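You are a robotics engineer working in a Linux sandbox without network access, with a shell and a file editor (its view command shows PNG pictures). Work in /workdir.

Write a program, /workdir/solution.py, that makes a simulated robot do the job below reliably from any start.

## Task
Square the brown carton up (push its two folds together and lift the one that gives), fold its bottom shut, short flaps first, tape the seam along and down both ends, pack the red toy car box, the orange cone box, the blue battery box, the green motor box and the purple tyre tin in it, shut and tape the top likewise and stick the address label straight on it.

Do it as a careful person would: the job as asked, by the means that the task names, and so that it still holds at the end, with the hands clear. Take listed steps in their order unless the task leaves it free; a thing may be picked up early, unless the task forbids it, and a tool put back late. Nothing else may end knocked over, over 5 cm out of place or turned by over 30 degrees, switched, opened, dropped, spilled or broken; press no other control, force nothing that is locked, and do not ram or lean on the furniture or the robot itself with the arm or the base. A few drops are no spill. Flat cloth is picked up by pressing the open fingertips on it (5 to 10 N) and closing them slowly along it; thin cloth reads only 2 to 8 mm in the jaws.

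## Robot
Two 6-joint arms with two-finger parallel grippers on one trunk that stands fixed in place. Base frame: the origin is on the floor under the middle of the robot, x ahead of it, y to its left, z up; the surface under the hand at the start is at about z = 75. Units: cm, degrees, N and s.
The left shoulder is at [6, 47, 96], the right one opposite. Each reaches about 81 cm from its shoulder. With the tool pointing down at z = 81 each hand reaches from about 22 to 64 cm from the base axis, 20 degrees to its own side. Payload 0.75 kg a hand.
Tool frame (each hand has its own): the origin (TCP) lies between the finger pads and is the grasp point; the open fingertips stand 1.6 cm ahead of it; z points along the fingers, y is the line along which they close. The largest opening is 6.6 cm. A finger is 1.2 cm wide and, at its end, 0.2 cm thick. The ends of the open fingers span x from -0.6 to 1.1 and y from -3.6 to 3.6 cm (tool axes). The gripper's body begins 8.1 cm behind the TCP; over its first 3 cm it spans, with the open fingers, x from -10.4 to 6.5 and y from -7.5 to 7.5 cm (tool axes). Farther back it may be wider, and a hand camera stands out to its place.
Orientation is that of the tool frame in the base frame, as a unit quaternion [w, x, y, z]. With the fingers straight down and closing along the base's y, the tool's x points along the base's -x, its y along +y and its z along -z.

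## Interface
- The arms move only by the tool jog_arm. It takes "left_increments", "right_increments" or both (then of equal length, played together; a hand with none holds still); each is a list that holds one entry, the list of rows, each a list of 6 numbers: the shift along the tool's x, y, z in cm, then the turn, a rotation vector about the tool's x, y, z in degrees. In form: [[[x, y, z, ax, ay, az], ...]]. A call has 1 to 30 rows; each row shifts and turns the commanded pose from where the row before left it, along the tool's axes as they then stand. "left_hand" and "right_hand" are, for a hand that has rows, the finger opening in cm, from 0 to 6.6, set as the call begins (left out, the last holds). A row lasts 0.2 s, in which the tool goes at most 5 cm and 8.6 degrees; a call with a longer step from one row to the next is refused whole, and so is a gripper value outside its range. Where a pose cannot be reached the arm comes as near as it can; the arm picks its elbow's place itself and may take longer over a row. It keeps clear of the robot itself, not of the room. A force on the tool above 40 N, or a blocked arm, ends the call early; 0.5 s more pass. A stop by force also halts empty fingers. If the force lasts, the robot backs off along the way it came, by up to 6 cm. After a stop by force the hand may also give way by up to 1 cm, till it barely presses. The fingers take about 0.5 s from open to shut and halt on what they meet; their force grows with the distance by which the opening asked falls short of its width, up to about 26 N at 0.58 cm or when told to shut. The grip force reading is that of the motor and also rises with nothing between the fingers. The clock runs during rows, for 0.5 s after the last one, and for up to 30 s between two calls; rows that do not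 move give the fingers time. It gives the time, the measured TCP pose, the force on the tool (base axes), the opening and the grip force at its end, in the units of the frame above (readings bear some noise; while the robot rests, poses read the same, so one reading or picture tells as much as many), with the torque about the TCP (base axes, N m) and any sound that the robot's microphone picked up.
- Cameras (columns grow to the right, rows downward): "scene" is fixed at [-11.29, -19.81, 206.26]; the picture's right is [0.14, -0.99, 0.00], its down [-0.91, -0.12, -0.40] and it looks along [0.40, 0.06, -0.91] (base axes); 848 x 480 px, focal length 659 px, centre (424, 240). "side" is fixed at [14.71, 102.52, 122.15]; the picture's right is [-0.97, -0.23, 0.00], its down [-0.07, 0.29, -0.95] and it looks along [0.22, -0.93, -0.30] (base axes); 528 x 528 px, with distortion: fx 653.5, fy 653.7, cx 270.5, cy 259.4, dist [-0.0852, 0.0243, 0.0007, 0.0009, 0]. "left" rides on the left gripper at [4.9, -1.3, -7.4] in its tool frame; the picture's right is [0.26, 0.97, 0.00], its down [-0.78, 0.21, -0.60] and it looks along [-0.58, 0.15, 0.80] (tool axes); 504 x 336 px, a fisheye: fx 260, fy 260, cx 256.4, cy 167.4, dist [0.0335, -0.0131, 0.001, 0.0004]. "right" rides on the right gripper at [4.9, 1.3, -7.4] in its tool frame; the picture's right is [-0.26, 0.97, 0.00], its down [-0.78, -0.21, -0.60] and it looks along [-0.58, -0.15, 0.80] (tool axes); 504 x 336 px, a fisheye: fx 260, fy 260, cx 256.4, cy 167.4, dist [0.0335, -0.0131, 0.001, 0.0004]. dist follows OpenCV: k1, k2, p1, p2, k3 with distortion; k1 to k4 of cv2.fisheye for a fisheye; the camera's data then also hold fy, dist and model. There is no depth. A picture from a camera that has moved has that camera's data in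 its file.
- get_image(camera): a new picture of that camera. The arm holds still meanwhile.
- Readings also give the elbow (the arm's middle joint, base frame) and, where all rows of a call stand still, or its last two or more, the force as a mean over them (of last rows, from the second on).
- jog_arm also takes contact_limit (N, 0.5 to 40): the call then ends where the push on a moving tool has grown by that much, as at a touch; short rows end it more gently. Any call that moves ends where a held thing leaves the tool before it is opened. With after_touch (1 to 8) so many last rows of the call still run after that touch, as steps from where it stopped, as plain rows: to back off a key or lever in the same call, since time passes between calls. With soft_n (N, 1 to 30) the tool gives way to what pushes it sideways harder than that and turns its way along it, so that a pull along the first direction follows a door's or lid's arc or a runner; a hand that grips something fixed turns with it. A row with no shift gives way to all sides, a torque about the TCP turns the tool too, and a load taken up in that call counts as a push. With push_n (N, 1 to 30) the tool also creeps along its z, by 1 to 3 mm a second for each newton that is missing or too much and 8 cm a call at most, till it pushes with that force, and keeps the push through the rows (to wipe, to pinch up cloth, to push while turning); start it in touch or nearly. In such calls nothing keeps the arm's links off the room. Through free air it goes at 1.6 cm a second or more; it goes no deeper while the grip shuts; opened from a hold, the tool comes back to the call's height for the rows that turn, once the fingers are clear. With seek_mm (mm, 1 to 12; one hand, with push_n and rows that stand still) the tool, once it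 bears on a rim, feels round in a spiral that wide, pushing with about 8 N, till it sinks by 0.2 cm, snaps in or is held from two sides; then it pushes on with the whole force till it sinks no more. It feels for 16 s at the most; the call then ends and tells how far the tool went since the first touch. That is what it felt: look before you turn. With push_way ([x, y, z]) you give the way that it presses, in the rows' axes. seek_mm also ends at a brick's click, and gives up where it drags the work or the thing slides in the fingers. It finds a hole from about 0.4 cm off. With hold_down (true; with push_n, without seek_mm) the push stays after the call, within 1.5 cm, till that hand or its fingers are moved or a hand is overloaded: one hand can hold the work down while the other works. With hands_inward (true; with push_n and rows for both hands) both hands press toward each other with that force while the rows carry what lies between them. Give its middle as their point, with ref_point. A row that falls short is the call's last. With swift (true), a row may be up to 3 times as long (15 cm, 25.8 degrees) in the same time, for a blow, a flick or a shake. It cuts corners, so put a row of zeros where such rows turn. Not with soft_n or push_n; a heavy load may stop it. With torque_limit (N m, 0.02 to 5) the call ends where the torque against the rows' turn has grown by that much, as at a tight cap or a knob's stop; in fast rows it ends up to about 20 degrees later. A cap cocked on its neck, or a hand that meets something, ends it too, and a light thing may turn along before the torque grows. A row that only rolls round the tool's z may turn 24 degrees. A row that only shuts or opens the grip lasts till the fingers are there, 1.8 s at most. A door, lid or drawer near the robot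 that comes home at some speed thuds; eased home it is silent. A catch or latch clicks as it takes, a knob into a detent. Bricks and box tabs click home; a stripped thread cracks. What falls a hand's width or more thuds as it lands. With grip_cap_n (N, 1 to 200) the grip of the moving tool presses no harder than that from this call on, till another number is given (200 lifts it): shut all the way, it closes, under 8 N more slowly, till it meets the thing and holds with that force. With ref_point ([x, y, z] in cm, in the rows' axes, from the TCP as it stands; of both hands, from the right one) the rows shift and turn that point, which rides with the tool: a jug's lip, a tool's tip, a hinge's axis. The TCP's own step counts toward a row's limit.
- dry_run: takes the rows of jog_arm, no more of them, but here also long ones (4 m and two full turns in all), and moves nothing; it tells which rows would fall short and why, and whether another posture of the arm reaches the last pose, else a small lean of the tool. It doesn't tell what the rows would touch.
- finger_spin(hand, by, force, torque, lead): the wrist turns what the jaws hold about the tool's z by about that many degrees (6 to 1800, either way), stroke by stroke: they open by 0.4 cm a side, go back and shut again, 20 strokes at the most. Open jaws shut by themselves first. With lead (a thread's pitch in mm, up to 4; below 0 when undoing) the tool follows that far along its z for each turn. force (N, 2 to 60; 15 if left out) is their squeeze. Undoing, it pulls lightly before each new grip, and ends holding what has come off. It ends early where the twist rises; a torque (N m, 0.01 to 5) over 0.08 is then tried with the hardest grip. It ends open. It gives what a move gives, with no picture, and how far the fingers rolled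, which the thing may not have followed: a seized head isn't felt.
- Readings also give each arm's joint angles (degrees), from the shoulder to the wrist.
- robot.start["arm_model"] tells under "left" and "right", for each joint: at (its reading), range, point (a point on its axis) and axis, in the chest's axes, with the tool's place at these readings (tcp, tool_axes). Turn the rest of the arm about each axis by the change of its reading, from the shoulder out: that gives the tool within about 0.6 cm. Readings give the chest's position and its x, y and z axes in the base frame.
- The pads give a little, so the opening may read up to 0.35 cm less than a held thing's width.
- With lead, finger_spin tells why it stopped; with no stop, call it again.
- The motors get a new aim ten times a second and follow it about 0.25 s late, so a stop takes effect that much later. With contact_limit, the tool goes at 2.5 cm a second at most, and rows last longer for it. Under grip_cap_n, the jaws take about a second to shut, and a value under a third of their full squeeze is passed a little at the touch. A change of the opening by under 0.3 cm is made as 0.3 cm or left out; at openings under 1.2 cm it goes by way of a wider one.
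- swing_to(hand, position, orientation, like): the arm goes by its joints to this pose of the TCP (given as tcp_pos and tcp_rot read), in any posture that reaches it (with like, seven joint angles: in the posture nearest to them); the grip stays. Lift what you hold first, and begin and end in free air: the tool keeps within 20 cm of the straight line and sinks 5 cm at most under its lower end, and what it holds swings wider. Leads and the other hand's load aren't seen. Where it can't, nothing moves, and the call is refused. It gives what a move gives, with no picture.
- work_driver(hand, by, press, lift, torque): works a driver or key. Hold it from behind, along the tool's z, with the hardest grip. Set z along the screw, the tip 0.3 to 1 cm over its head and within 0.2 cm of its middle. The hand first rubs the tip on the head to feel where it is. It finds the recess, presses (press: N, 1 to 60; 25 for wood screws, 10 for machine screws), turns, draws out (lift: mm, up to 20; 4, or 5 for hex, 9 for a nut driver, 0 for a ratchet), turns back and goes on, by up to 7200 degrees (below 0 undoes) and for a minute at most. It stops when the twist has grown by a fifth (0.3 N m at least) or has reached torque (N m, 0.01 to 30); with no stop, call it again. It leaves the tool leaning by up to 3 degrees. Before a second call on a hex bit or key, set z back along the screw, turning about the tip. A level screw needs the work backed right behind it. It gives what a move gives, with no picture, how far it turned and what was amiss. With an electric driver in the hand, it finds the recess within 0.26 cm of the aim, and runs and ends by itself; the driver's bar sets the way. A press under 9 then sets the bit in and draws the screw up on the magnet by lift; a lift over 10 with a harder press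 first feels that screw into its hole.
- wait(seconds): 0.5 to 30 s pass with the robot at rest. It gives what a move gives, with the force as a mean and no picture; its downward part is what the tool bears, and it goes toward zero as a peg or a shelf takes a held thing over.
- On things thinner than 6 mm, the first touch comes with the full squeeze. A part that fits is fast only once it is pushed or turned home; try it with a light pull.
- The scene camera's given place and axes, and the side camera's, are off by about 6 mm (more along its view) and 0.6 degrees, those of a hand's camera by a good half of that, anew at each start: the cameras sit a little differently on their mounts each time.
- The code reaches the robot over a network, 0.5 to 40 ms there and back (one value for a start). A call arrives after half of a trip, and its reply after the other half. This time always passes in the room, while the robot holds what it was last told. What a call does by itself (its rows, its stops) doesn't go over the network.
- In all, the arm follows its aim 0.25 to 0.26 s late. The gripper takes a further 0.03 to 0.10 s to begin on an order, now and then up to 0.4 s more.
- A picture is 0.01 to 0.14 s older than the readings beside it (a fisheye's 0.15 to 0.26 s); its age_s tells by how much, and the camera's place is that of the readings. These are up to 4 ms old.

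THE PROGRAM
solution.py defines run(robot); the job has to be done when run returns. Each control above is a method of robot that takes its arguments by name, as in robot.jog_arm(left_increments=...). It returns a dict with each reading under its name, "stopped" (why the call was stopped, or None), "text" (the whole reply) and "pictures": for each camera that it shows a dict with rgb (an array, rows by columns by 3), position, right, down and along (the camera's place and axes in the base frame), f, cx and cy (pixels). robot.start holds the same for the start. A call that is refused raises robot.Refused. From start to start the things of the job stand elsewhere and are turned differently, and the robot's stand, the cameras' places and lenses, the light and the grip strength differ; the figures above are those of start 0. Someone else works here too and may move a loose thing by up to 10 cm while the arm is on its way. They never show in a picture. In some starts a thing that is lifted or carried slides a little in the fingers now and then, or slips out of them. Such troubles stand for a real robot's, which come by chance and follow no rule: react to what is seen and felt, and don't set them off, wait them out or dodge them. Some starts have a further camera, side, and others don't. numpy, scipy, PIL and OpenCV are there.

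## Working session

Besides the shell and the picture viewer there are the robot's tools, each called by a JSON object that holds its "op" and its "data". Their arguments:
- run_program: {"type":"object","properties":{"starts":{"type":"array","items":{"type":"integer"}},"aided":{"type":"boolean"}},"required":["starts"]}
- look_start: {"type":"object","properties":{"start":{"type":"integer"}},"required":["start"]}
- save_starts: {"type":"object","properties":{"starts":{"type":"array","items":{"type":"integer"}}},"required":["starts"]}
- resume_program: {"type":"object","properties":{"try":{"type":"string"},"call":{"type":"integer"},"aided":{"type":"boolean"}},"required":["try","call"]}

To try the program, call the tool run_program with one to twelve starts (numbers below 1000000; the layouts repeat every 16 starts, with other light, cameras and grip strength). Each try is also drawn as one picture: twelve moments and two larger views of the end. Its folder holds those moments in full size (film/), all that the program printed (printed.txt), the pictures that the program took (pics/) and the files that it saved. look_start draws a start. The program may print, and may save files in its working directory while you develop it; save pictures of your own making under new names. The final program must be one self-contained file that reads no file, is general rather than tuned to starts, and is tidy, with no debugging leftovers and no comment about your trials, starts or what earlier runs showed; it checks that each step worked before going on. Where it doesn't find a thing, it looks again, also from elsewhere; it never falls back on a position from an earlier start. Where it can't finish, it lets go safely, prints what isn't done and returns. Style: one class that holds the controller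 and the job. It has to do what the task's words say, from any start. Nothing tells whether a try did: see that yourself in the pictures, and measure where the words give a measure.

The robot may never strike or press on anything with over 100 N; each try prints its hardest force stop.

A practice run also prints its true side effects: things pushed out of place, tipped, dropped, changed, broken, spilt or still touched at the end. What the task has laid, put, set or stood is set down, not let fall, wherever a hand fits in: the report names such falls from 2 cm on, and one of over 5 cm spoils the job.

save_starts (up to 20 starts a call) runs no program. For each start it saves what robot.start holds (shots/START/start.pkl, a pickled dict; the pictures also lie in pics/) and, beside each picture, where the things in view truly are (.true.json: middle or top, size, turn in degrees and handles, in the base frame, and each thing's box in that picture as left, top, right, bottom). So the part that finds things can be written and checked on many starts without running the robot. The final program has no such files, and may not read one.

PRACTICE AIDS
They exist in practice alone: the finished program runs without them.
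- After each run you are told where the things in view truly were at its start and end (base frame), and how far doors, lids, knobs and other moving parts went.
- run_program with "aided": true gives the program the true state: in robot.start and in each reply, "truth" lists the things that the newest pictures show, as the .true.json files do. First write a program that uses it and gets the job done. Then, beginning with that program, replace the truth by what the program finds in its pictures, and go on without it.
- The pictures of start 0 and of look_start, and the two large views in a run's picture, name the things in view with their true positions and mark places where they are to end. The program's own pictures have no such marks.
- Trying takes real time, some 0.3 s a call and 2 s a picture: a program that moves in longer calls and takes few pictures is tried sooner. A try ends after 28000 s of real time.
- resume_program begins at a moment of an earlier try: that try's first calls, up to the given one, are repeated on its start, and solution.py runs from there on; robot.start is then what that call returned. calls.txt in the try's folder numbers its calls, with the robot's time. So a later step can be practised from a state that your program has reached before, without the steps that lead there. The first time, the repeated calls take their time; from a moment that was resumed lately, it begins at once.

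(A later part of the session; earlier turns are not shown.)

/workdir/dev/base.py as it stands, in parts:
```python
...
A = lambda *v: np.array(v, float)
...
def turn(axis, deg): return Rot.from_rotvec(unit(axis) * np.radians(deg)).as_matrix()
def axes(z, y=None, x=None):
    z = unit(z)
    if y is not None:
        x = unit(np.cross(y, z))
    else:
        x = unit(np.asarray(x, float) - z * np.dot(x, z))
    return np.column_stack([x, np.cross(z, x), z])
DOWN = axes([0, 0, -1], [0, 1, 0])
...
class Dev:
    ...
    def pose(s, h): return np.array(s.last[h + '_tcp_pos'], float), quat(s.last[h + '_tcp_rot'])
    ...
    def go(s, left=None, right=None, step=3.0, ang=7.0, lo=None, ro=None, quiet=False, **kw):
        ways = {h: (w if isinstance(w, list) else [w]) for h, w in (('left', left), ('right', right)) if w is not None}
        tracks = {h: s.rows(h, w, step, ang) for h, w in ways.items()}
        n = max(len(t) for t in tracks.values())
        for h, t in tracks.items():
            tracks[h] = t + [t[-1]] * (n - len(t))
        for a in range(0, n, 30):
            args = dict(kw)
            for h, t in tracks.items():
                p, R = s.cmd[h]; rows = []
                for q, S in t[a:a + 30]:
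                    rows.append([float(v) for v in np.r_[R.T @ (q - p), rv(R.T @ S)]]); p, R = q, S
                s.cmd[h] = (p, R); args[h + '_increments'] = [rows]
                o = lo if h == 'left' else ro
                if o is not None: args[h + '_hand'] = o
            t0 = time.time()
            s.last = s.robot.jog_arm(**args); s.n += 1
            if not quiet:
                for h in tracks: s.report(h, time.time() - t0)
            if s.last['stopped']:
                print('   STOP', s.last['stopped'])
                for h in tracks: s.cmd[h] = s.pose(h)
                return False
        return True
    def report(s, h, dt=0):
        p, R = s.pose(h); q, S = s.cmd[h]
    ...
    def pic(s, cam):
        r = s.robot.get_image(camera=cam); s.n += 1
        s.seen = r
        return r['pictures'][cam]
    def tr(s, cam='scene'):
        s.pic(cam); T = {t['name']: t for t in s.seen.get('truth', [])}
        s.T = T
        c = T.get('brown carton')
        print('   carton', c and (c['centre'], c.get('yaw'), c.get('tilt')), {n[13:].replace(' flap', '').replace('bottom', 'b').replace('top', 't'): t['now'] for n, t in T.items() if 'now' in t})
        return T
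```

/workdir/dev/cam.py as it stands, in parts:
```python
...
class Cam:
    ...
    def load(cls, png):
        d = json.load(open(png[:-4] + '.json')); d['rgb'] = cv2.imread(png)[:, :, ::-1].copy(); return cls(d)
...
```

{"op": "run_program", "data": {"starts": [10], "aided": true}}

```text
start 10: the program ran to its end; ended at 15 s after 19 calls; force stops 0; side effects: parcel back bottom is still touched; parcel right bottom is still touched; parcel left bottom is still touched; picture: runs/008_start10/film.png
truly, at the start (base frame, cm): red toy car box middle [49.0, 25.5, 77.2], turned -179.0 degrees; brown carton inside top [45.6, -8.3, 82.8], turned -95.0 degrees; orange cone box middle [49.5, 18.1, 77.0], turned -179.0 degrees; blue battery box middle [46.5, 11.1, 77.2], turned -179.0 degrees; green motor box middle [38.4, 16.9, 76.9], turned -179.0 degrees; purple tyre tin middle [37.8, 24.9, 77.2], turned -179.0 degrees; address label middle [61.9, 7.8, 82.5], turned -93.0 degrees; grey order tray middle [44.3, 18.6, 75.6], turned -179.0 degrees; brown carton left bottom flap middle [41.9, -4.5, 75.8], turned to 0.0 degrees (shut 90.0, open 0.0); brown carton front bottom flap middle [41.2, -7.9, 75.2], turned to 0.0 degrees (shut 90.0, open 0.0); brown carton back bottom flap middle [39.8, -22.8, 76.1], turned to 0.0 degrees (shut 90.0, open 0.0); brown carton left wall middle [50.3, -5.2, 75.8], turned to 2.0 degrees (shut 90.0, open 0.0); brown carton right bottom flap middle [39.9, -26.4, 75.4], turned to -0.0 degrees (shut 90.0, open 0.0); brown carton back wall middle [48.6, -23.6, 76.1], turned to 178.0 degrees (shut 90.0, open 0.0); brown carton right wall middle [48.3, -27.2, 75.4], turned to 2.0 degrees (shut 90.0, open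 0.0); brown carton left top flap middle [58.8, -6.0, 75.8], turned to 0.0 degrees (shut 90.0, open 0.0)
truly, at the end (base frame, cm): brown carton middle [51.5, -7.6, 75.2], turned -100.0 degrees; red toy car box middle [49.0, 25.5, 77.2], turned -179.0 degrees; brown carton inside top [47.1, -6.8, 82.9], turned -100.0 degrees; orange cone box middle [49.5, 18.1, 77.0], turned -179.0 degrees; blue battery box middle [46.5, 11.1, 77.2], turned -179.0 degrees; green motor box middle [38.4, 16.9, 76.9], turned -179.0 degrees; purple tyre tin middle [37.8, 24.9, 77.2], turned -179.0 degrees; address label middle [61.9, 7.8, 82.5], turned -93.0 degrees; brown carton left bottom flap middle [43.8, -2.6, 76.9], turned to 0.6 degrees (shut 90.0, open 0.0); brown carton right bottom flap middle [40.0, -24.3, 76.6], turned to -1.5 degrees (shut 90.0, open 0.0); brown carton left wall middle [52.1, -4.0, 76.9], turned to 10.1 degrees (shut 90.0, open 0.0); brown carton right wall middle [48.3, -25.8, 76.7], turned to 10.0 degrees (shut 90.0, open 0.0); brown carton front bottom flap middle [42.7, -6.1, 75.2], turned to -0.0 degrees (shut 90.0, open 0.0); brown carton back bottom flap middle [40.2, -20.6, 78.5], turned to -3.2 degrees (shut 90.0, open 0.0); brown carton back wall middle [49.0, -22.2, 78.3], turned to 170.0 degrees (shut 90.0, open 0.0); grey order tray middle [44.3, 18.6, 75.6], turned -179.0 degrees
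truly, parts that move: brown carton left bottom flap turns from 90 (shut) to 0 (open) degrees: 0 at the start, 0 to 0.6 on the way, 0.6 at the end; brown carton front bottom flap turns from 90 (shut) to 0 (open) degrees: 0 at the start, 0 to 0 on the way, -0 at the end; brown carton back bottom flap turns from 90 (shut) to 0 (open) degrees: 0 at the start, -3.2 to 0 on the way, -3.2 at the end; brown carton left wall turns from 90 (shut) to 0 (open) degrees: 2 at the start, 2 to 10.1 on the way, 10.1 at the end; brown carton right bottom flap turns from 90 (shut) to 0 (open) degrees: -0 at the start, -2.9 to -0 on the way, -1.5 at the end; brown carton back wall turns from 90 (shut) to 0 (open) degrees: 178 at the start, 170 to 178 on the way, 170 at the end; brown carton right wall turns from 90 (shut) to 0 (open) degrees: 2 at the start, 2 to 10 on the way, 10 at the end; brown carton left top flap turns from 90 (shut) to 0 (open) degrees: 0 at the start, 0 to 0 on the way, 0 at the end
0.25] rot=[ 1.3 -0.6  0.9] F=[-8.1 19.2  4.1] o=0.0 g=25.6 j=[ 47  61   0  46   2  70 -48] 
#8 t=9.6 (1.4s) r p=[ 40.91 -34.63  77.24] err=[-0.27 -0.89 -1.07] rot=[ 0.   1.6 -1.1] F=[ -0.5 -13.4  -4.3] o=0.0 g=22.6 j=[   2   28    0  122   58   42 -130] 
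   carton ([50.6, -8.7, 75.2], -98.0, 0) {'left b': 0.3, 'right b': -0.0, 'left wall': 2.0, 'right wall': 2.0, 'front b': 0.0, 'back b': 0.0, 'back wall': 178.0}
#10 t=11.1 (1.4s) l p=[45.88  3.76 76.64] err=[1.57 1.78 0.25] rot=[ 1.6 -0.9  1.2] F=[-5.8 21.4  5. ] o=0.0 g=26.2 j=[ 47  61   0  46   2  70 -48] 
#10 t=11.1 (1.4s) r p=[ 40.96 -34.16  78.06] err=[-0.29 -1.22 -1.25] rot=[-0.5  1.5 -1.3] F=[ -1.8 -16.9  -4.9] o=0.0 g=23.0 j=[   3   26    0  122   57   42 -128] 
   carton ([50.9, -8.4, 75.4], -99.0, 1) {'left b': 0.3, 'right b': -1.4, 'left wall': 2.0, 'right wall': 2.0, 'front b': -0.0, 'back b': -1.5, 'back wall': 178.0}
#12 t=12.5 (1.2s) l p=[46.22  4.1  76.64] err=[1.91 2.12 0.25] rot=[ 1.8 -1.   1.5] F=[-5.  22.3  6.8] o=0.0 g=26.1 j=[ 46  61   0  46   2  70 -48] 
#12 t=12.5 (1.2s) r p=[ 40.9  -33.68  78.46] err=[-0.42 -1.54 -1.35] rot=[-0.6  1.9 -1.5] F=[ -3.1 -20.2  -4.7] o=0.0 g=22.4 j=[   4   26    0  122   56   42 -126] 
   carton ([51.1, -8.1, 75.5], -99.0, 2) {'left b': 0.3, 'right b': -2.0, 'left wall': 2.0, 'right wall': 2.0, 'front b': -0.0, 'back b': -1.5, 'back wall': 178.0}
#14 t=13.6 (1.0s) l p=[46.56  4.45 76.64] err=[2.25 2.47 0.25] rot=[ 2.2 -1.   1.9] F=[-3.3 23.3  7.5] o=0.0 g=25.7 j=[ 46  61   0  46   2  71 -48] 
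#14 t=13.6 (1.0s) r p=[ 41.06 -33.23  78.82] err=[-0.32 -1.79 -1.49] rot=[-0.8  2.1 -1.5] F=[ -4.5 -24.1  -5.1] o=0.0 g=22.5 j=[   4   25    0  122   55   42 -124] 
   carton ([51.3, -7.8, 75.6], -100.0, 2) {'left b': 0.3, 'right b': -2.9, 'left wall': 2.0, 'right wall': 2.0, 'front b': -0.0, 'back b': -1.5, 'back wall': 178.0}
#16 t=15.2 (1.5s) l p=[46.75  4.7  76.65] err=[2.44 2.72 0.26] rot=[ 2.4 -1.2  2. ] F=[-2.7 23.6  9.9] o=0.0 g=25.6 j=[ 46  61   0  46   1  71 -48] 
#16 t=15.2 (1.5s) r p=[ 41.2  -32.84  79.74] err=[-0.27 -2.39 -1.57] rot=[-1.2  2.1 -1.8] F=[ -8.6 -30.4  -0.9] o=0.0 g=23.0 j=[   5   24    0  122   54   43 -121] 
   carton ([51.5, -7.6, 75.2], -100.0, 0) {'left b': 0.6, 'right b': -1.5, 'left wall': 10.0, 'right wall': 10.0, 'front b': -0.0, 'back b': -3.2, 'back wall': 170.0}
   carton ([51.5, -7.6, 75.2], -100.0, 0) {'left b': 0.6, 'right b': -1.5, 'left wall': 10.1, 'right wall': 10.0, 'front b': -0.0, 'back b': -3.2, 'back wall': 170.0}
```

```bash
cd /workdir; dev/m 4 400 left/a/100,0,400,200 right/0,1,3,5/100,0,400,200 side/0/100,150,500,420
```

```text
/workdir/runs/008_start10 8 (537, 1600, 3)
```

View /workdir/v/a.png

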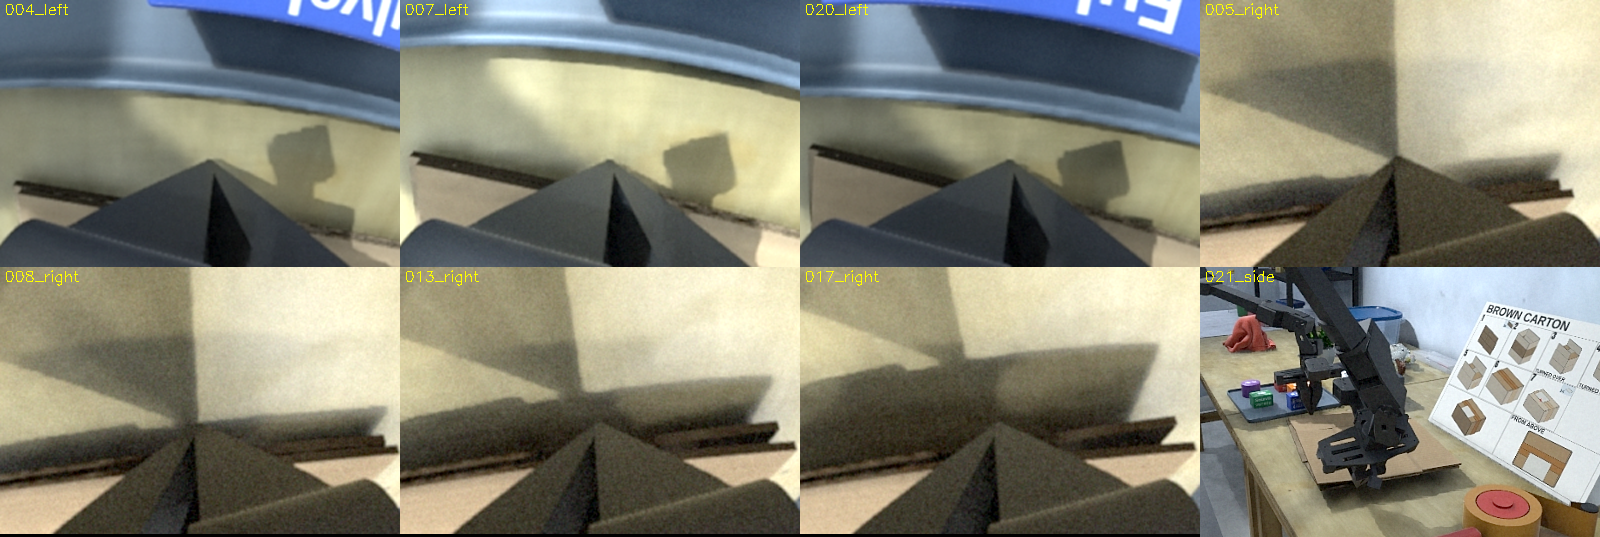

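```bash
cd /workdir; cat > dev/e3b.py <<'EOF'
def run(robot):
    d = Dev(robot)
    K = turn(Z, -5); c = A(50.1, -8.7, 75)
    W = lambda x, y, z: c + K @ A(x, y, z)
    tip = lambda p, R: (p - 1.6 * R[:, 2], R)
    RL = K @ turn(X, -5) @ turn(Z, -90) @ DOWN
    RR = K @ turn(X, 35) @ turn(Z, 90) @ DOWN
    x = -6.7
    d.cmd = dict(left=tip(W(x, 10.0, -.2), RL), right=tip(W(x, -21.5, 5), RR))
    for a, yl in ((20, 11), (30, 11.5), (45, 11.5), (60, 11.5)):
        r = np.radians(a)
        d.go(right=tip(W(x + 1.5, -9 - 15 * np.cos(r) + .8, 15 * np.sin(r) + 1.2), RR), left=tip(W(x + 1, yl, -.2), RL), step=.5); d.tr('side')
    d.pic('scene')
    for a in (50, 40, 30):
        r = np.radians(a)
        d.go(right=tip(W(x + 1.5, -9 - 15 * np.cos(r) - (60 - a) * .15, 15 * np.sin(r) + 1.2), RR), step=.5); d.tr('side')
    d.go(right=tip(W(x + 1.5, -33, 15), RR), step=1); d.tr('side')
    d.go(right=[d.cmd['right']] * 25); d.tr('side')
EOF
cat dev/base.py dev/e3b.py > solution.py
```

```text
(no output)
```

{"op": "resume_program", "data": {"try": "runs/008_start10", "call": 16, "aided": true}}

```text
start 10: the program ran to its end; ended at 38 s after 19 calls; force stops 0; side effects: parcel left bottom is still touched; picture: runs/009_start10/film.png
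truly, at the start (base frame, cm): red toy car box middle [49.0, 25.5, 77.2], turned -179.0 degrees; brown carton inside top [45.6, -8.3, 82.8], turned -95.0 degrees; orange cone box middle [49.5, 18.1, 77.0], turned -179.0 degrees; blue battery box middle [46.5, 11.1, 77.2], turned -179.0 degrees; green motor box middle [38.4, 16.9, 76.9], turned -179.0 degrees; purple tyre tin middle [37.8, 24.9, 77.2], turned -179.0 degrees; address label middle [61.9, 7.8, 82.5], turned -93.0 degrees; grey order tray middle [44.3, 18.6, 75.6], turned -179.0 degrees; brown carton left bottom flap middle [41.9, -4.5, 75.8], turned to 0.0 degrees (shut 90.0, open 0.0); brown carton front bottom flap middle [41.2, -7.9, 75.2], turned to 0.0 degrees (shut 90.0, open 0.0); brown carton back bottom flap middle [39.8, -22.8, 76.1], turned to 0.0 degrees (shut 90.0, open 0.0); brown carton left wall middle [50.3, -5.2, 75.8], turned to 2.0 degrees (shut 90.0, open 0.0); brown carton right bottom flap middle [39.9, -26.4, 75.4], turned to -0.0 degrees (shut 90.0, open 0.0); brown carton back wall middle [48.6, -23.6, 76.1], turned to 178.0 degrees (shut 90.0, open 0.0); brown carton right wall middle [48.3, -27.2, 75.4], turned to 2.0 degrees (shut 90.0, open 0.0); brown carton left top flap middle [58.8, -6.0, 75.8], turned to 0.0 degrees (shut 90.0, open 0.0)
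truly, at the end (base frame, cm): red toy car box middle [49.0, 25.5, 77.2], turned -179.0 degrees; brown carton inside top [47.0, -8.2, 82.9], turned -96.0 degrees; orange cone box middle [49.5, 18.1, 77.0], turned -179.0 degrees; blue battery box middle [46.5, 11.1, 77.2], turned -179.0 degrees; green motor box middle [38.4, 16.9, 76.9], turned -179.0 degrees; purple tyre tin middle [37.8, 24.9, 77.2], turned -179.0 degrees; address label middle [62.0, 8.0, 82.5], turned -94.0 degrees; brown carton left bottom flap middle [43.4, -3.9, 77.8], turned to 1.1 degrees (shut 90.0, open 0.0); brown carton left wall middle [51.8, -4.8, 77.8], turned to 17.6 degrees (shut 90.0, open 0.0); brown carton front bottom flap middle [42.6, -7.7, 75.2], turned to -0.1 degrees (shut 90.0, open 0.0); grey order tray middle [44.3, 18.6, 75.6], turned -179.0 degrees; brown carton left top flap middle [60.3, -5.7, 77.8], turned to 0.7 degrees (shut 90.0, open 0.0); brown carton front top flap middle [60.3, -9.6, 75.2], turned to 0.3 degrees (shut 90.0, open 0.0); red tape gun middle [51.2, -50.8, 77.9], turned -5.0 degrees; label feeder middle [64.6, 7.9, 78.7], turned -94.0 degrees; brown carton right bottom flap middle [41.0, -25.8, 77.4], turned to -0.6 degrees (shut 90.0, open 0.0)
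truly, parts that move: brown carton left bottom flap turns from 90 (shut) to 0 (open) degrees: 0 at the start, 0 to 3.2 on the way, 1.1 at the end; brown carton front bottom flap turns from 90 (shut) to 0 (open) degrees: 0 at the start, -0.1 to 0.1 on the way, -0.1 at the end; brown carton back bottom flap turns from 90 (shut) to 0 (open) degrees: 0 at the start, -3.7 to 0 on the way, -1.3 at the end; brown carton left wall turns from 90 (shut) to 0 (open) degrees: 2 at the start, 2 to 54.5 on the way, 17.6 at the end; brown carton right bottom flap turns from 90 (shut) to 0 (open) degrees: -0 at the start, -2.9 to 0.3 on the way, -0.6 at the end; brown carton back wall turns from 90 (shut) to 0 (open) degrees: 178 at the start, 125.6 to 178 on the way, 162.4 at the end; brown carton right wall turns from 90 (shut) to 0 (open) degrees: 2 at the start, 2 to 54.4 on the way, 17.6 at the end; brown carton left top flap turns from 90 (shut) to 0 (open) degrees: 0 at the start, 0 to 2.8 on the way, 0.7 at the end
 b': 0.0, 'back b': -3.0, 'back wall': 152.0, 'left t': 1.4}
#5 t=20.6 (2.3s) l p=[46.84  4.54 76.63] err=[1.4  1.15 0.24] rot=[ 1.1 -1.1  1.3] F=[9.8 0.5 6.2] o=0.0 g=25.6 j=[ 45  61   0  46   2  70 -49] 
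#5 t=20.6 (2.3s) r p=[ 43.11 -28.78  87.95] err=[-0.09 -0.88 -0.17] rot=[ 0.1  0.7 -0.6] F=[ -9.3 -13.4   7.7] o=0.0 g=22.9 j=[  11   15    0  114   46   50 -104] 
   carton ([51.9, -7.9, 75.2], -98.0, 0) {'left b': 2.7, 'right b': -1.8, 'left wall': 47.5, 'right wall': 47.5, 'front b': 0.1, 'back b': -2.6, 'back wall': 132.5}
#7 t=22.7 (2.2s) l p=[46.9   4.47 76.73] err=[1.46 1.08 0.34] rot=[ 0.  -0.4  1.4] F=[ 0.5 12.4  8.1] o=0.0 g=25.4 j=[ 45  61   0  46   4  69 -50] 
#7 t=22.7 (2.2s) r p=[ 43.76 -27.52  89.41] err=[ 0.29 -2.72 -1.09] rot=[-2.   1.2 -1.5] F=[-12.  -27.2  -1.3] o=0.0 g=22.5 j=[ 13  15   0 111  41  52 -96] 
   carton ([52.1, -8.0, 75.3], -97.0, 0) {'left b': 3.1, 'right b': 0.3, 'left wall': 54.4, 'right wall': 54.4, 'back b': -2.4, 'front b': -0.0, 'back wall': 125.6}
#10 t=25.3 (2.3s) r p=[ 43.12 -29.04  88.61] err=[ 0.04  0.19 -0.39] rot=[0.3 0.8 0.2] F=[ 6.2  0.1 -2. ] o=0.0 g=22.6 j=[  10   15    0  114   45   52 -104] 
   carton ([51.6, -8.4, 75.3], -97.0, 0) {'left b': 3.2, 'right b': -0.6, 'left wall': 49.6, 'right wall': 49.6, 'front b': -0.0, 'back b': -2.1, 'back wall': 130.4}
#12 t=27.4 (1.6s) r p=[ 43.   -32.21  87.62] err=[0.21 0.35 0.47] rot=[ 0.6 -0.5  0.3] F=[0.7 0.3 2.2] o=0.0 g=22.4 j=[   5   15    0  116   46   52 -111] 
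   carton None {'left b': 1.2, 'left wall': 17.6, 'front b': -0.1, 'right b': -0.6, 'back b': -1.3, 'right wall': 17.6, 'back wall': 162.4, 'left t': 0.7}
#14 t=29.6 (1.5s) r p=[ 42.71 -35.15  85.6 ] err=[0.18 0.4  0.59] rot=[ 0.7 -0.4  0.4] F=[0.7 0.2 2.4] o=0.0 g=22.6 j=[   0   17    0  118   47   52 -118] 
   carton None {'left b': 1.2, 'left wall': 17.6, 'front b': -0.1, 'right b': -0.6, 'right wall': 17.6, 'back b': -1.3, 'back wall': 162.4, 'left t': 0.7}
#16 t=32.1 (1.8s) r p=[ 41.69 -41.62  90.4 ] err=[-0.27  0.42 -0.91] rot=[1.4 1.6 0.3] F=[-0.8 -0.2 -3.6] o=0.0 g=22.9 j=[ -10   11    0  115   40   66 -116] 
   carton None {'left b': 1.1, 'left wall': 17.6, 'front b': -0.1, 'left t': 0.7, 'front t': 0.3, 'right b': -0.6}
#18 t=37.6 (3.5s) r p=[ 41.75 -41.68  90.56] err=[-0.21  0.36 -0.75] rot=[1.3 1.4 0.3] F=[ 1.1 -0.1 -2.8] o=0.0 g=22.3 j=[ -10   11    0  115   40   66 -116] 
   carton None {'left b': 1.1, 'left wall': 17.6, 'front b': -0.1, 'left t': 0.7, 'front t': 0.3, 'right b': -0.6}
```

```bash
cd /workdir; dev/m 4 400 side/0,1,2,3,6,8/100,150,500,420 scene/0
```

```text
/workdir/runs/009_start10 7 (540, 1600, 3)
```

View /workdir/v/a.png

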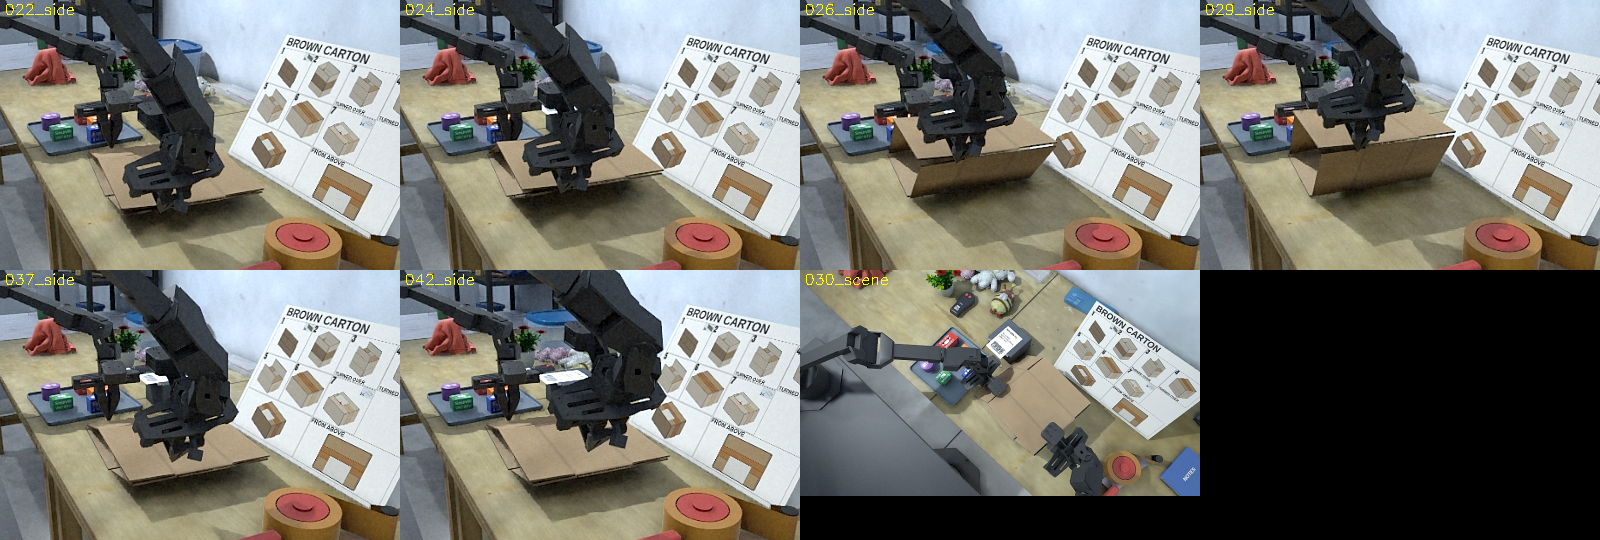

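```bash
cd /workdir; cat > dev/e3b.py <<'EOF'
def run(robot):
    d = Dev(robot)
    K = turn(Z, -5); c = A(50.1, -8.7, 75)
    W = lambda x, y, z: c + K @ A(x, y, z)
    tip = lambda p, R: (p - 1.6 * R[:, 2], R)
    RL = lambda t: K @ turn(X, -t) @ turn(Z, -90) @ DOWN
    RR = K @ turn(X, 35) @ turn(Z, 90) @ DOWN
    x = -6.7
    d.cmd = dict(left=tip(W(x, 10.0, -.2), RL(5)), right=tip(W(x, -21.5, 5), RR))
    def at(a):
        r = np.radians(a); s = 15 * (1 - np.cos(r))
        return tip(W(x, 11.3 - s, .1), RL(np.interp(a, [10, 50, 85], [5, 22, 48]))), tip(W(x + 1, -23.8 + np.interp(a, [20, 90], [.5, -.3]), 15 * np.sin(r) + np.interp(a, [20, 90], [1.2, -.3])), RR)
    for a0, a1 in ((15, 40), (45, 70), (75, 90)):
        w = [at(a) for a in np.linspace(a0, a1, 14)]
        d.go(left=[v[0] for v in w], right=[v[1] for v in w], step=3); d.tr('side')
    d.pic('scene'); d.pic('left'); d.pic('right')
EOF
cat dev/base.py dev/e3b.py > solution.py
```

```text
(no output)
```

{"op": "resume_program", "data": {"try": "runs/008_start10", "call": 16, "aided": true}}

```text
start 10: the program ran to its end; ended at 25 s after 9 calls; force stops 1, the hardest at 40 N; side effects: parcel left bottom is still touched; parcel right bottom is still touched; picture: runs/010_start10/film.png
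truly, at the start (base frame, cm): red toy car box middle [49.0, 25.5, 77.2], turned -179.0 degrees; brown carton inside top [45.6, -8.3, 82.8], turned -95.0 degrees; orange cone box middle [49.5, 18.1, 77.0], turned -179.0 degrees; blue battery box middle [46.5, 11.1, 77.2], turned -179.0 degrees; green motor box middle [38.4, 16.9, 76.9], turned -179.0 degrees; purple tyre tin middle [37.8, 24.9, 77.2], turned -179.0 degrees; address label middle [61.9, 7.8, 82.5], turned -93.0 degrees; grey order tray middle [44.3, 18.6, 75.6], turned -179.0 degrees; brown carton left bottom flap middle [41.9, -4.5, 75.8], turned to 0.0 degrees (shut 90.0, open 0.0); brown carton front bottom flap middle [41.2, -7.9, 75.2], turned to 0.0 degrees (shut 90.0, open 0.0); brown carton back bottom flap middle [39.8, -22.8, 76.1], turned to 0.0 degrees (shut 90.0, open 0.0); brown carton left wall middle [50.3, -5.2, 75.8], turned to 2.0 degrees (shut 90.0, open 0.0); brown carton right bottom flap middle [39.9, -26.4, 75.4], turned to -0.0 degrees (shut 90.0, open 0.0); brown carton back wall middle [48.6, -23.6, 76.1], turned to 178.0 degrees (shut 90.0, open 0.0); brown carton right wall middle [48.3, -27.2, 75.4], turned to 2.0 degrees (shut 90.0, open 0.0); brown carton left top flap middle [58.8, -6.0, 75.8], turned to 0.0 degrees (shut 90.0, open 0.0)
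truly, at the end (base frame, cm): brown carton middle [50.9, -21.7, 75.9], turned -97.0 degrees; red toy car box middle [49.0, 25.5, 77.2], turned -179.0 degrees; orange cone box middle [49.5, 18.1, 77.0], turned -179.0 degrees; blue battery box middle [46.5, 11.1, 77.2], turned -179.0 degrees; green motor box middle [38.4, 16.9, 76.9], turned -179.0 degrees; purple tyre tin middle [37.8, 24.9, 77.2], turned -179.0 degrees; address label middle [61.9, 7.8, 82.5], turned -93.0 degrees; brown carton left bottom flap middle [43.6, -10.2, 83.8], turned to 7.6 degrees (shut 90.0, open 0.0); brown carton right bottom flap middle [40.8, -31.7, 82.7], turned to 2.9 degrees (shut 90.0, open 0.0); brown carton left wall middle [52.0, -10.8, 84.2], turned to 91.2 degrees (shut 90.0, open 0.0); brown carton right wall middle [49.1, -33.0, 83.1], turned to 91.2 degrees (shut 90.0, open 0.0); brown carton back bottom flap middle [41.4, -20.9, 91.0], turned to -1.3 degrees (shut 90.0, open 0.0); brown carton front bottom flap middle [42.1, -20.6, 75.7], turned to 2.4 degrees (shut 90.0, open 0.0); brown carton back wall middle [50.2, -22.0, 91.3], turned to 88.8 degrees (shut 90.0, open 0.0); brown carton left top flap middle [60.4, -12.0, 84.5], turned to 0.7 degrees (shut 90.0, open 0.0); brown carton right top flap middle [57.6, -34.1, 83.4], turned to -0.0 degrees (shut 90.0, open 0.0)
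truly, parts that move: brown carton left bottom flap turns from 90 (shut) to 0 (open) degrees: 0 at the start, 0 to 7.6 on the way, 7.6 at the end; brown carton front bottom flap turns from 90 (shut) to 0 (open) degrees: 0 at the start, 0 to 2.4 on the way, 2.4 at the end; brown carton back bottom flap turns from 90 (shut) to 0 (open) degrees: 0 at the start, -3.2 to 0 on the way, -1.3 at the end; brown carton left wall turns from 90 (shut) to 0 (open) degrees: 2 at the start, 2 to 91.2 on the way, 91.2 at the end; brown carton right bottom flap turns from 90 (shut) to 0 (open) degrees: -0 at the start, -1.5 to 2.9 on the way, 2.9 at the end; brown carton back wall turns from 90 (shut) to 0 (open) degrees: 178 at the start, 88.8 to 178 on the way, 88.8 at the end; brown carton right wall turns from 90 (shut) to 0 (open) degrees: 2 at the start, 2 to 91.2 on the way, 91.2 at the end; brown carton left top flap turns from 90 (shut) to 0 (open) degrees: 0 at the start, 0 to 0.7 on the way, 0.7 at the end
#1 t=18.5 (3.9s) l p=[46.01  2.31 76.58] err=[ 1.86  2.18 -0.04] rot=[ 2.3 -0.7  1.3] F=[-2.3 18.6  6.7] o=0.0 g=24.8 j=[ 44  57   0  55  14  58 -56] 
#1 t=18.5 (3.9s) r p=[ 42.06 -32.92  85.98] err=[-0.23 -0.36 -0.74] rot=[ 0.2  1.2 -0.3] F=[-3.2 -7.8  0.7] o=0.0 g=22.9 j=[   4   16    0  118   47   51 -112] 
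   carton ([51.3, -10.2, 75.2], -98.0, 0) {'left b': 2.1, 'right b': -1.5, 'left wall': 37.5, 'right wall': 37.5, 'front b': -0.0, 'back b': -1.8, 'back wall': 142.5}
#3 t=21.0 (2.7s) l p=[45.9  -1.18 76.55] err=[2.27 4.56 0.17] rot=[10.2 -1.1  1.8] F=[ 1.2 -1.2  4.8] o=0.07 g=1.8 j=[ 44  59   0  55  25  51 -63] 
#3 t=21.0 (2.7s) r p=[ 42.28 -33.19  89.29] err=[ 0.02 -0.29 -1.24] rot=[ 0.6  0.4 -0.4] F=[ 1.1 -1.4  1. ] o=0.0 g=23.0 j=[   4   12    0  117   44   55 -108] 
   STOP stopped in row 10 (left hand): the force on the tool passed its limit at 40 N (the readings are from after the stop); the commanded pose is now the measured one
   carton ([51.6, -14.1, 75.3], -100.0, 1) {'left b': 3.7, 'right b': 0.1, 'left wall': 55.4, 'right wall': 55.4, 'front b': -0.0, 'back b': -1.3, 'back wall': 124.6, 'right t': -0.0}
#5 t=24.7 (3.7s) l p=[45.12 -9.12 76.41] err=[1.91 1.5  0.24] rot=[ 0.7 -0.7  1.3] F=[-8.6 20.5  5.7] o=0.0 g=0.1 j=[ 46  68   0  46  52  43 -80] 
#5 t=24.7 (3.7s) r p=[ 42.67 -33.14  91.95] err=[ 0.43 -0.01  0.94] rot=[ 0.9 -1.3 -1.1] F=[-0.9 -2.5 12.2] o=0.0 g=22.5 j=[   4    8    0  116   44   57 -106] 
   carton ([50.9, -21.7, 75.9], -97.0, 4) {'left b': 7.6, 'right b': 2.9, 'left wall': 91.2, 'right wall': 91.2, 'back b': -1.3, 'front b': 2.4, 'back wall': 88.9, 'left t': 0.7}
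```

```bash
cd /workdir; dev/m 3 500 side/a/100,150,500,420 scene/0 left right
```

```text
/workdir/runs/010_start10 6 (671, 1500, 3)
```

View /workdir/v/a.png

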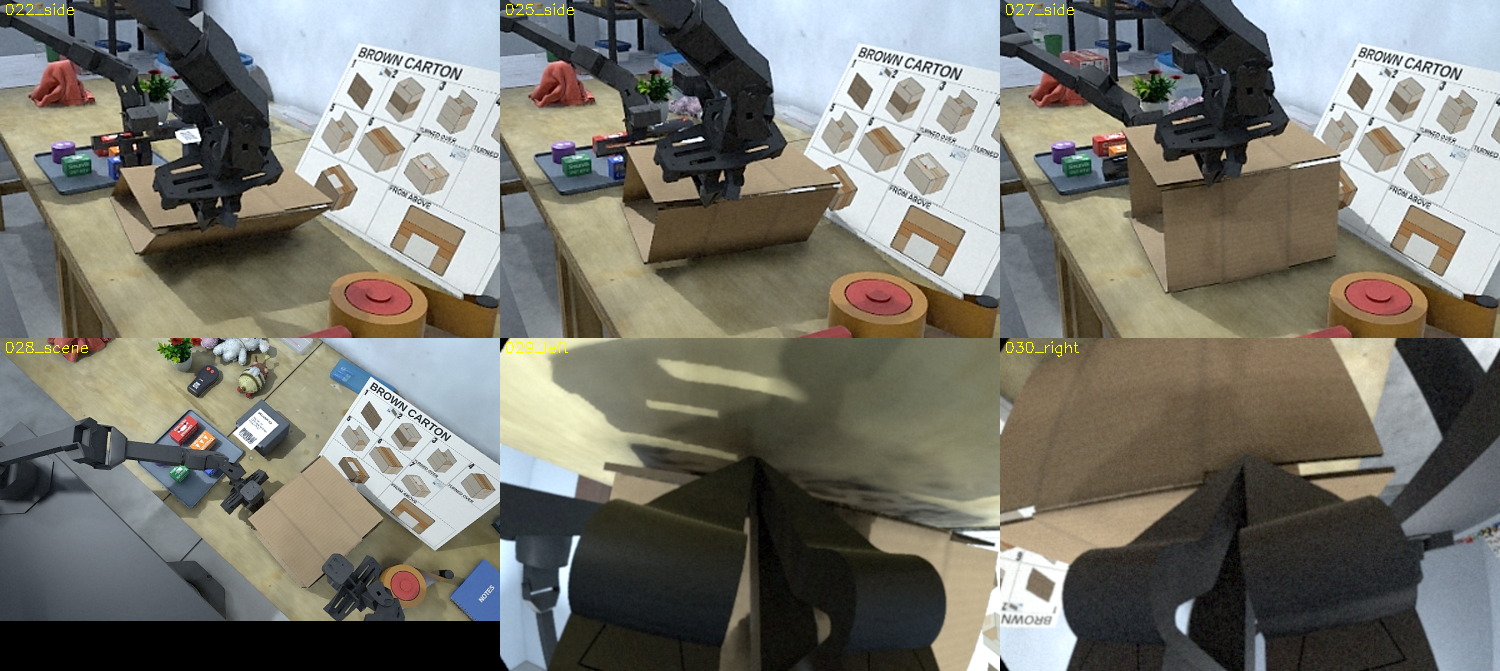

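```bash
cd /workdir; tail -9 runs/010_start10/calls.txt; python3 - <<'EOF'
s=open('dev/base.py').read()
s=s.replace("""        s.n = 0
""","""        s.n = 0
        if robot.start['t'] > 0 and 'FROM' in globals():
            import glob
            log = pickle.load(open(glob.glob(f'/workdir/runs/{FROM}*/cmd.pkl')[0], 'rb'))
            s.n, s.cmd = log[robot.start['t']]
        s.log = {}
""")
s=s.replace("""                for h in tracks: s.cmd[h] = s.pose(h)
                return False
""","""                for h in tracks: s.cmd[h] = s.pose(h)
            s.log[s.last['t']] = (s.n, dict(s.cmd)); pickle.dump(s.log, open('cmd.pkl', 'wb'))
            if s.last['stopped']: return False
""")
open('dev/base.py','w').write(s)
EOF
cat > dev/e3c.py <<'EOF'
def run(robot):
    d = Dev(robot); d.n = 21
    K = turn(Z, -5); c = A(50.1, -8.7, 75)
    W = lambda x, y, z: c + K @ A(x, y, z)
    tip = lambda p, R: (p - 1.6 * R[:, 2], R)
    RL = lambda t: K @ turn(X, -t) @ turn(Z, -90) @ DOWN
    RR = K @ turn(X, 35) @ turn(Z, 90) @ DOWN
    x = -6.7
    d.cmd = dict(left=tip(W(x, 11.3 - 15, .1), RL(48)), right=tip(W(x + 1, -24.1, 14.7), RR))
    for y, z in ((-25.5, 15.3), (-27, 15.5), (-29, 15.3), (-31, 15), (-35, 16)):
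        d.go(right=tip(W(x + 1, y, z), RR), step=.5); d.tr('side')
EOF
cat dev/base.py dev/e3c.py > solution.py
```

```text
17 18.5 s jog_arm
18 18.5 s get_image
19 21.0 s jog_arm
20 21.0 s get_image
21 24.7 s jog_arm
22 24.7 s get_image
23 24.8 s get_image
24 24.8 s get_image
25 24.8 s get_image
```

{"op": "resume_program", "data": {"try": "runs/010_start10", "call": 21, "aided": true}}

```text
start 10: the program ran to its end; ended at 33 s after 10 calls; force stops 1, the hardest at 40 N; side effects: none; picture: runs/011_start10/film.png
truly, at the start (base frame, cm): red toy car box middle [49.0, 25.5, 77.2], turned -179.0 degrees; brown carton inside top [45.6, -8.3, 82.8], turned -95.0 degrees; orange cone box middle [49.5, 18.1, 77.0], turned -179.0 degrees; blue battery box middle [46.5, 11.1, 77.2], turned -179.0 degrees; green motor box middle [38.4, 16.9, 76.9], turned -179.0 degrees; purple tyre tin middle [37.8, 24.9, 77.2], turned -179.0 degrees; address label middle [61.9, 7.8, 82.5], turned -93.0 degrees; grey order tray middle [44.3, 18.6, 75.6], turned -179.0 degrees; brown carton left bottom flap middle [41.9, -4.5, 75.8], turned to 0.0 degrees (shut 90.0, open 0.0); brown carton front bottom flap middle [41.2, -7.9, 75.2], turned to 0.0 degrees (shut 90.0, open 0.0); brown carton back bottom flap middle [39.8, -22.8, 76.1], turned to 0.0 degrees (shut 90.0, open 0.0); brown carton left wall middle [50.3, -5.2, 75.8], turned to 2.0 degrees (shut 90.0, open 0.0); brown carton right bottom flap middle [39.9, -26.4, 75.4], turned to -0.0 degrees (shut 90.0, open 0.0); brown carton back wall middle [48.6, -23.6, 76.1], turned to 178.0 degrees (shut 90.0, open 0.0); brown carton right wall middle [48.3, -27.2, 75.4], turned to 2.0 degrees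 (shut 90.0, open 0.0); brown carton left top flap middle [58.8, -6.0, 75.8], turned to 0.0 degrees (shut 90.0, open 0.0)
truly, at the end (base frame, cm): brown carton middle [49.2, -23.3, 75.2], turned -95.0 degrees; red toy car box middle [49.0, 25.5, 77.2], turned -179.0 degrees; brown carton inside top [44.8, -22.9, 82.8], turned -95.0 degrees; orange cone box middle [49.5, 18.1, 77.0], turned -179.0 degrees; blue battery box middle [46.5, 11.1, 77.2], turned -179.0 degrees; green motor box middle [38.4, 16.9, 76.9], turned -179.0 degrees; purple tyre tin middle [37.8, 24.9, 77.2], turned -179.0 degrees; address label middle [61.9, 7.8, 82.5], turned -93.0 degrees; brown carton left bottom flap middle [41.2, -17.6, 79.8], turned to 1.0 degrees (shut 90.0, open 0.0); brown carton left wall middle [49.7, -18.4, 79.8], turned to 34.9 degrees (shut 90.0, open 0.0); brown carton back bottom flap middle [39.2, -34.7, 84.2], turned to -1.2 degrees (shut 90.0, open 0.0); brown carton right bottom flap middle [39.1, -39.6, 79.6], turned to 1.3 degrees (shut 90.0, open 0.0); brown carton front bottom flap middle [40.4, -22.5, 75.2], turned to 0.8 degrees (shut 90.0, open 0.0); brown carton back wall middle [48.0, -35.5, 84.1], turned to 145.1 degrees (shut 90.0, open 0.0); brown carton right wall middle [47.6, -40.5, 79.5], turned to 34.9 degrees (shut 90.0, open 0.0); brown carton left top flap middle [58.1, -19.2, 79.8], turned to 0.6 degrees (shut 90.0, open 0.0)
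truly, parts that move: brown carton left bottom flap turns from 90 (shut) to 0 (open) degrees: 0 at the start, 0 to 7.6 on the way, 1 at the end; brown carton front bottom flap turns from 90 (shut) to 0 (open) degrees: 0 at the start, 0 to 2.5 on the way, 0.8 at the end; brown carton back bottom flap turns from 90 (shut) to 0 (open) degrees: 0 at the start, -3.2 to 0 on the way, -1.2 at the end; brown carton left wall turns from 90 (shut) to 0 (open) degrees: 2 at the start, 2 to 91.2 on the way, 34.9 at the end; brown carton right bottom flap turns from 90 (shut) to 0 (open) degrees: -0 at the start, -1.5 to 3 on the way, 1.3 at the end; brown carton back wall turns from 90 (shut) to 0 (open) degrees: 178 at the start, 88.9 to 178 on the way, 145.1 at the end; brown carton right wall turns from 90 (shut) to 0 (open) degrees: 2 at the start, 2 to 91.1 on the way, 34.9 at the end; brown carton left top flap turns from 90 (shut) to 0 (open) degrees: 0 at the start, 0 to 0.7 on the way, 0.6 at the end
#22 t=26.0 (1.2s) r p=[ 42.42 -34.34  91.92] err=[0.3  0.18 0.31] rot=[ 0.4 -0.6 -0.7] F=[-0.4 -1.4  8.5] o=0.0 g=22.9 j=[   2    8    0  116   42   58 -106] 
   carton ([50.6, -22.1, 75.9], -96.0, 4) {'left b': 7.2, 'right b': 3.0, 'left wall': 88.4, 'right wall': 88.4, 'back b': -1.3, 'front b': 2.5, 'back wall': 91.6, 'left t': 0.7}
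#24 t=27.4 (1.1s) r p=[ 42.32 -35.86  91.81] err=[ 0.33  0.15 -0.  ] rot=[ 0.1 -0.3 -0.7] F=[ 3.6 -0.4  2.1] o=0.0 g=23.0 j=[   0    8    0  116   41   60 -108] 
   carton ([50.2, -22.5, 75.9], -95.0, 3) {'left b': 4.6, 'right b': 3.0, 'left wall': 84.5, 'right wall': 84.5, 'back b': -1.3, 'front b': 1.8, 'back wall': 95.5, 'left t': 0.7}
#26 t=28.9 (1.2s) r p=[ 42.01 -37.87  91.53] err=[ 0.2   0.14 -0.08] rot=[ 0.  -0.2 -0.6] F=[ 3.8 -0.4 -0.1] o=0.0 g=22.6 j=[  -4    8    0  116   41   61 -110] 
   carton ([49.8, -22.8, 75.7], -96.0, 3) {'left b': 2.6, 'right b': 1.8, 'left wall': 77.2, 'right wall': 77.2, 'back b': -1.3, 'front b': 1.3, 'back wall': 102.8, 'left t': 0.7}
#28 t=30.5 (1.3s) r p=[ 41.88 -39.83  91.48] err=[0.24 0.17 0.17] rot=[ 0.1 -0.5 -0.5] F=[ 2.2 -0.4  0.4] o=0.0 g=22.6 j=[  -7    8    0  116   40   63 -113] 
   carton ([49.5, -22.9, 75.7], -96.0, 2) {'left b': 1.7, 'right b': 1.5, 'left wall': 67.9, 'right wall': 67.9, 'back b': -1.3, 'front b': 1.3, 'back wall': 112.1, 'left t': 0.7}
#30 t=32.8 (1.7s) r p=[ 41.08 -43.73  91.89] err=[-0.21  0.25 -0.42] rot=[ 0.5  0.8 -0.4] F=[-1.6  1.1 -2.1] o=0.0 g=22.6 j=[ -14    8    0  115   38   68 -116] 
   carton ([49.2, -23.3, 75.2], -95.0, 0) {'left b': 1.0, 'left wall': 34.9, 'back b': -1.2, 'right b': 1.3, 'front b': 0.8, 'back wall': 145.1, 'right wall': 34.9, 'left t': 0.6}
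```

```bash
cd /workdir; cat > dev/e5.py <<'EOF'
def run(robot):
    d = Dev(robot)
    G = turn(Z, 8) @ DOWN; u = turn(Z, 8) @ X
    p = A(32, -42.9, 77.2)
    d.go(right=(p + 12 * Z, G), left=(A(33, 10, 100), axes([0.2, -1, -.25], y=[1, 0.2, 0])), ro=5, quiet=True)
    d.go(right=(p, G), step=1.5)
    d.go(right=[d.cmd['right']] * 4, ro=0); d.pic('right')
    for a in (20, 45, 60, 75):
        r = np.radians(a); d.go(right=(p + u * 25 * (1 - np.cos(r)) * .6 + Z * (25 * np.sin(r) + 1.3), G), step=1); d.pic('side')
    d.go(right=(d.cmd['right'][0] + 8 * Z, G), step=1); d.pic('side'); d.pic('right')
    d.go(right=(A(41, -20, 112), DOWN), step=2); d.pic('side'); d.pic('right'); d.pic('left'); d.pic('scene')
EOF
cat dev/base.py dev/e5.py > solution.py
```

```text
(no output)
```

{"op": "run_program", "data": {"starts": [11]}}

```text
start 11: the program ran to its end; ended at 21 s after 20 calls; force stops 0; side effects: parcel gun is still touched; picture: runs/012_start11/film.png
truly, at the start (base frame, cm): brown carton middle [41.1, -3.0, 75.2], turned -92.0 degrees; red toy car box middle [27.7, 29.3, 77.2], turned -90.0 degrees; brown carton inside top [36.6, -2.9, 82.8], turned -92.0 degrees; orange cone box middle [35.1, 29.7, 77.0], turned -90.0 degrees; blue battery box middle [42.0, 26.5, 77.2], turned -90.0 degrees; green motor box middle [36.1, 18.5, 76.9], turned -90.0 degrees; purple tyre tin middle [28.1, 18.1, 77.2], turned -90.0 degrees; address label middle [53.8, 17.8, 82.5], turned -86.0 degrees; grey order tray middle [34.5, 24.5, 75.6], turned -90.0 degrees; brown carton left bottom flap middle [32.7, 0.8, 75.8], turned to 0.0 degrees (shut 90.0, open 0.0); brown carton front bottom flap middle [32.2, -2.7, 75.2], turned to 0.0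 degrees (shut 90.0, open 0.0); brown carton left wall middle [41.2, 0.5, 75.8], turned to 2.0 degrees (shut 90.0, open 0.0); label feeder middle [56.4, 18.0, 78.7], turned -86.0 degrees; remote control middle [56.2, 44.0, 76.3], turned -86.0 degrees; brown carton back bottom flap middle [31.8, -17.7, 76.1], turned to 0.0 degrees (shut 90.0, open 0.0); brown carton left top flap middle [49.7, 0.2, 75.8], turned to 0.0 degrees (shut 90.0, open 0.0)
truly, at the end (base frame, cm): red toy car box middle [27.7, 29.3, 77.2], turned -90.0 degrees; brown carton inside top [36.6, -2.9, 82.8], turned -92.0 degrees; orange cone box middle [35.1, 29.7, 77.0], turned -90.0 degrees; blue battery box middle [42.0, 26.5, 77.2], turned -90.0 degrees; green motor box middle [36.1, 18.5, 76.9], turned -90.0 degrees; purple tyre tin middle [28.1, 18.1, 77.2], turned -90.0 degrees; address label middle [53.8, 17.8, 82.5], turned -86.0 degrees; red tape gun middle [44.5, -17.8, 101.0], turned 4.0 degrees; brown carton left bottom flap middle [32.7, 0.8, 75.8], turned to 0.0 degrees (shut 90.0, open 0.0); brown carton left wall middle [41.2, 0.5, 75.8], turned to 2.0 degrees (shut 90.0, open 0.0); brown carton front bottom flap middle [32.2, -2.7, 75.2], turned to 0.0 degrees (shut 90.0, open 0.0); grey order tray middle [34.5, 24.5, 75.6], turned -90.0 degrees; brown carton left top flap middle [49.7, 0.2, 75.8], turned to 0.0 degrees (shut 90.0, open 0.0); label feeder middle [56.4, 18.0, 78.7], turned -86.0 degrees; brown carton front top flap middle [50.0, -3.3, 75.2], turned to 0.0 degrees (shut 90.0, open 0.0); brown carton back wall middle [40.6, -18.0, 76.1], turned to 178.0 degrees (shut 90.0, open 0.0)
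truly, parts that move: brown carton left bottom flap turns from 90 (shut) to 0 (open) degrees: 0 at the start, 0 to 0 on the way, 0 at the end; brown carton front bottom flap turns from 90 (shut) to 0 (open) degrees: 0 at the start, 0 to 0 on the way, 0 at the end; brown carton left wall turns from 90 (shut) to 0 (open) degrees: 2 at the start, 2 to 2 on the way, 2 at the end; brown carton back bottom flap turns from 90 (shut) to 0 (open) degrees: 0 at the start, 0 to 0 on the way, 0 at the end; brown carton left top flap turns from 90 (shut) to 0 (open) degrees: 0 at the start, 0 to 0 on the way, 0 at the end; brown carton right bottom flap turns from 90 (shut) to 0 (open) degrees: -0 at the start, -0 to -0 on the way, -0 at the end; brown carton right wall turns from 90 (shut) to 0 (open) degrees: 2 at the start, 2 to 2 on the way, 2 at the end; brown carton back wall turns from 90 (shut) to 0 (open) degrees: 178 at the start, 178 to 178 on the way, 178 at the end
#2 t=5.9 (1.2s) r p=[ 32.27 -42.48  77.67] err=[0.27 0.42 0.47] rot=[ 1.2 -0.7 -0.2] F=[ 1.9 -0.5  3.9] o=5.01 g=0.1 j=[  9  12   0 140   2  27  -1] 
#3 t=7.4 (1.3s) r p=[ 32.26 -42.48  77.61] err=[0.26 0.42 0.41] rot=[ 1.2 -0.8 -0.7] F=[ 0.3 -1.3  7.6] o=2.31 g=33.3 j=[  9  12   0 140   2  27   0] 
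#5 t=9.9 (1.8s) r p=[ 32.03 -42.56  86.09] err=[-0.87  0.21 -0.96] rot=[0.8 1.9 0.3] F=[-0.5 -0.3 -8.8] o=2.16 g=32.8 j=[  9  -2   0 134   1  50   0] 
#7 t=12.5 (2.3s) r p=[ 35.87 -42.19  94.96] err=[-0.48  0.1  -1.22] rot=[0.8 2.2 0.1] F=[ 1.3  1.2 -7.8] o=2.19 g=32.9 j=[  8  -5   0 118   1  70   0] 
#9 t=14.2 (1.3s) r p=[ 38.94 -41.79  99.84] err=[-0.49  0.07 -0.31] rot=[1.  0.5 0.1] F=[-7.1 -1.4 -7.3] o=2.19 g=32.8 j=[  8  -3   0 106   1  78   0] 
#11 t=15.8 (1.3s) r p=[ 42.51 -41.4  102.26] err=[-0.5  -0.05 -0.39] rot=[1.  0.6 0. ] F=[-7.4 -0.7 -7.7] o=2.16 g=32.6 j=[ 8  3  0 94  1 84  0] 
#13 t=17.9 (1.6s) r p=[ 42.69 -41.41 110.26] err=[-0.32 -0.06 -0.39] rot=[1.  0.6 0.3] F=[-8.1 -0.1 -9.1] o=2.16 g=33.4 j=[ 8  3  0 78  1 99  0] 
#16 t=20.6 (1.9s) r p=[ 40.85 -20.44 111.97] err=[-0.15 -0.44 -0.03] rot=[0.7 0.5 0.2] F=[ -9.7  -7.4 -10.6] o=2.16 g=33.2 j=[ 37  19   0  53   1 108  37]
```

```bash
cd /workdir; dev/m 3 520 side/a/130,50,528,528 right/-1 left scene
```

```text
/workdir/runs/012_start11 9 (1597, 1560, 3)
```

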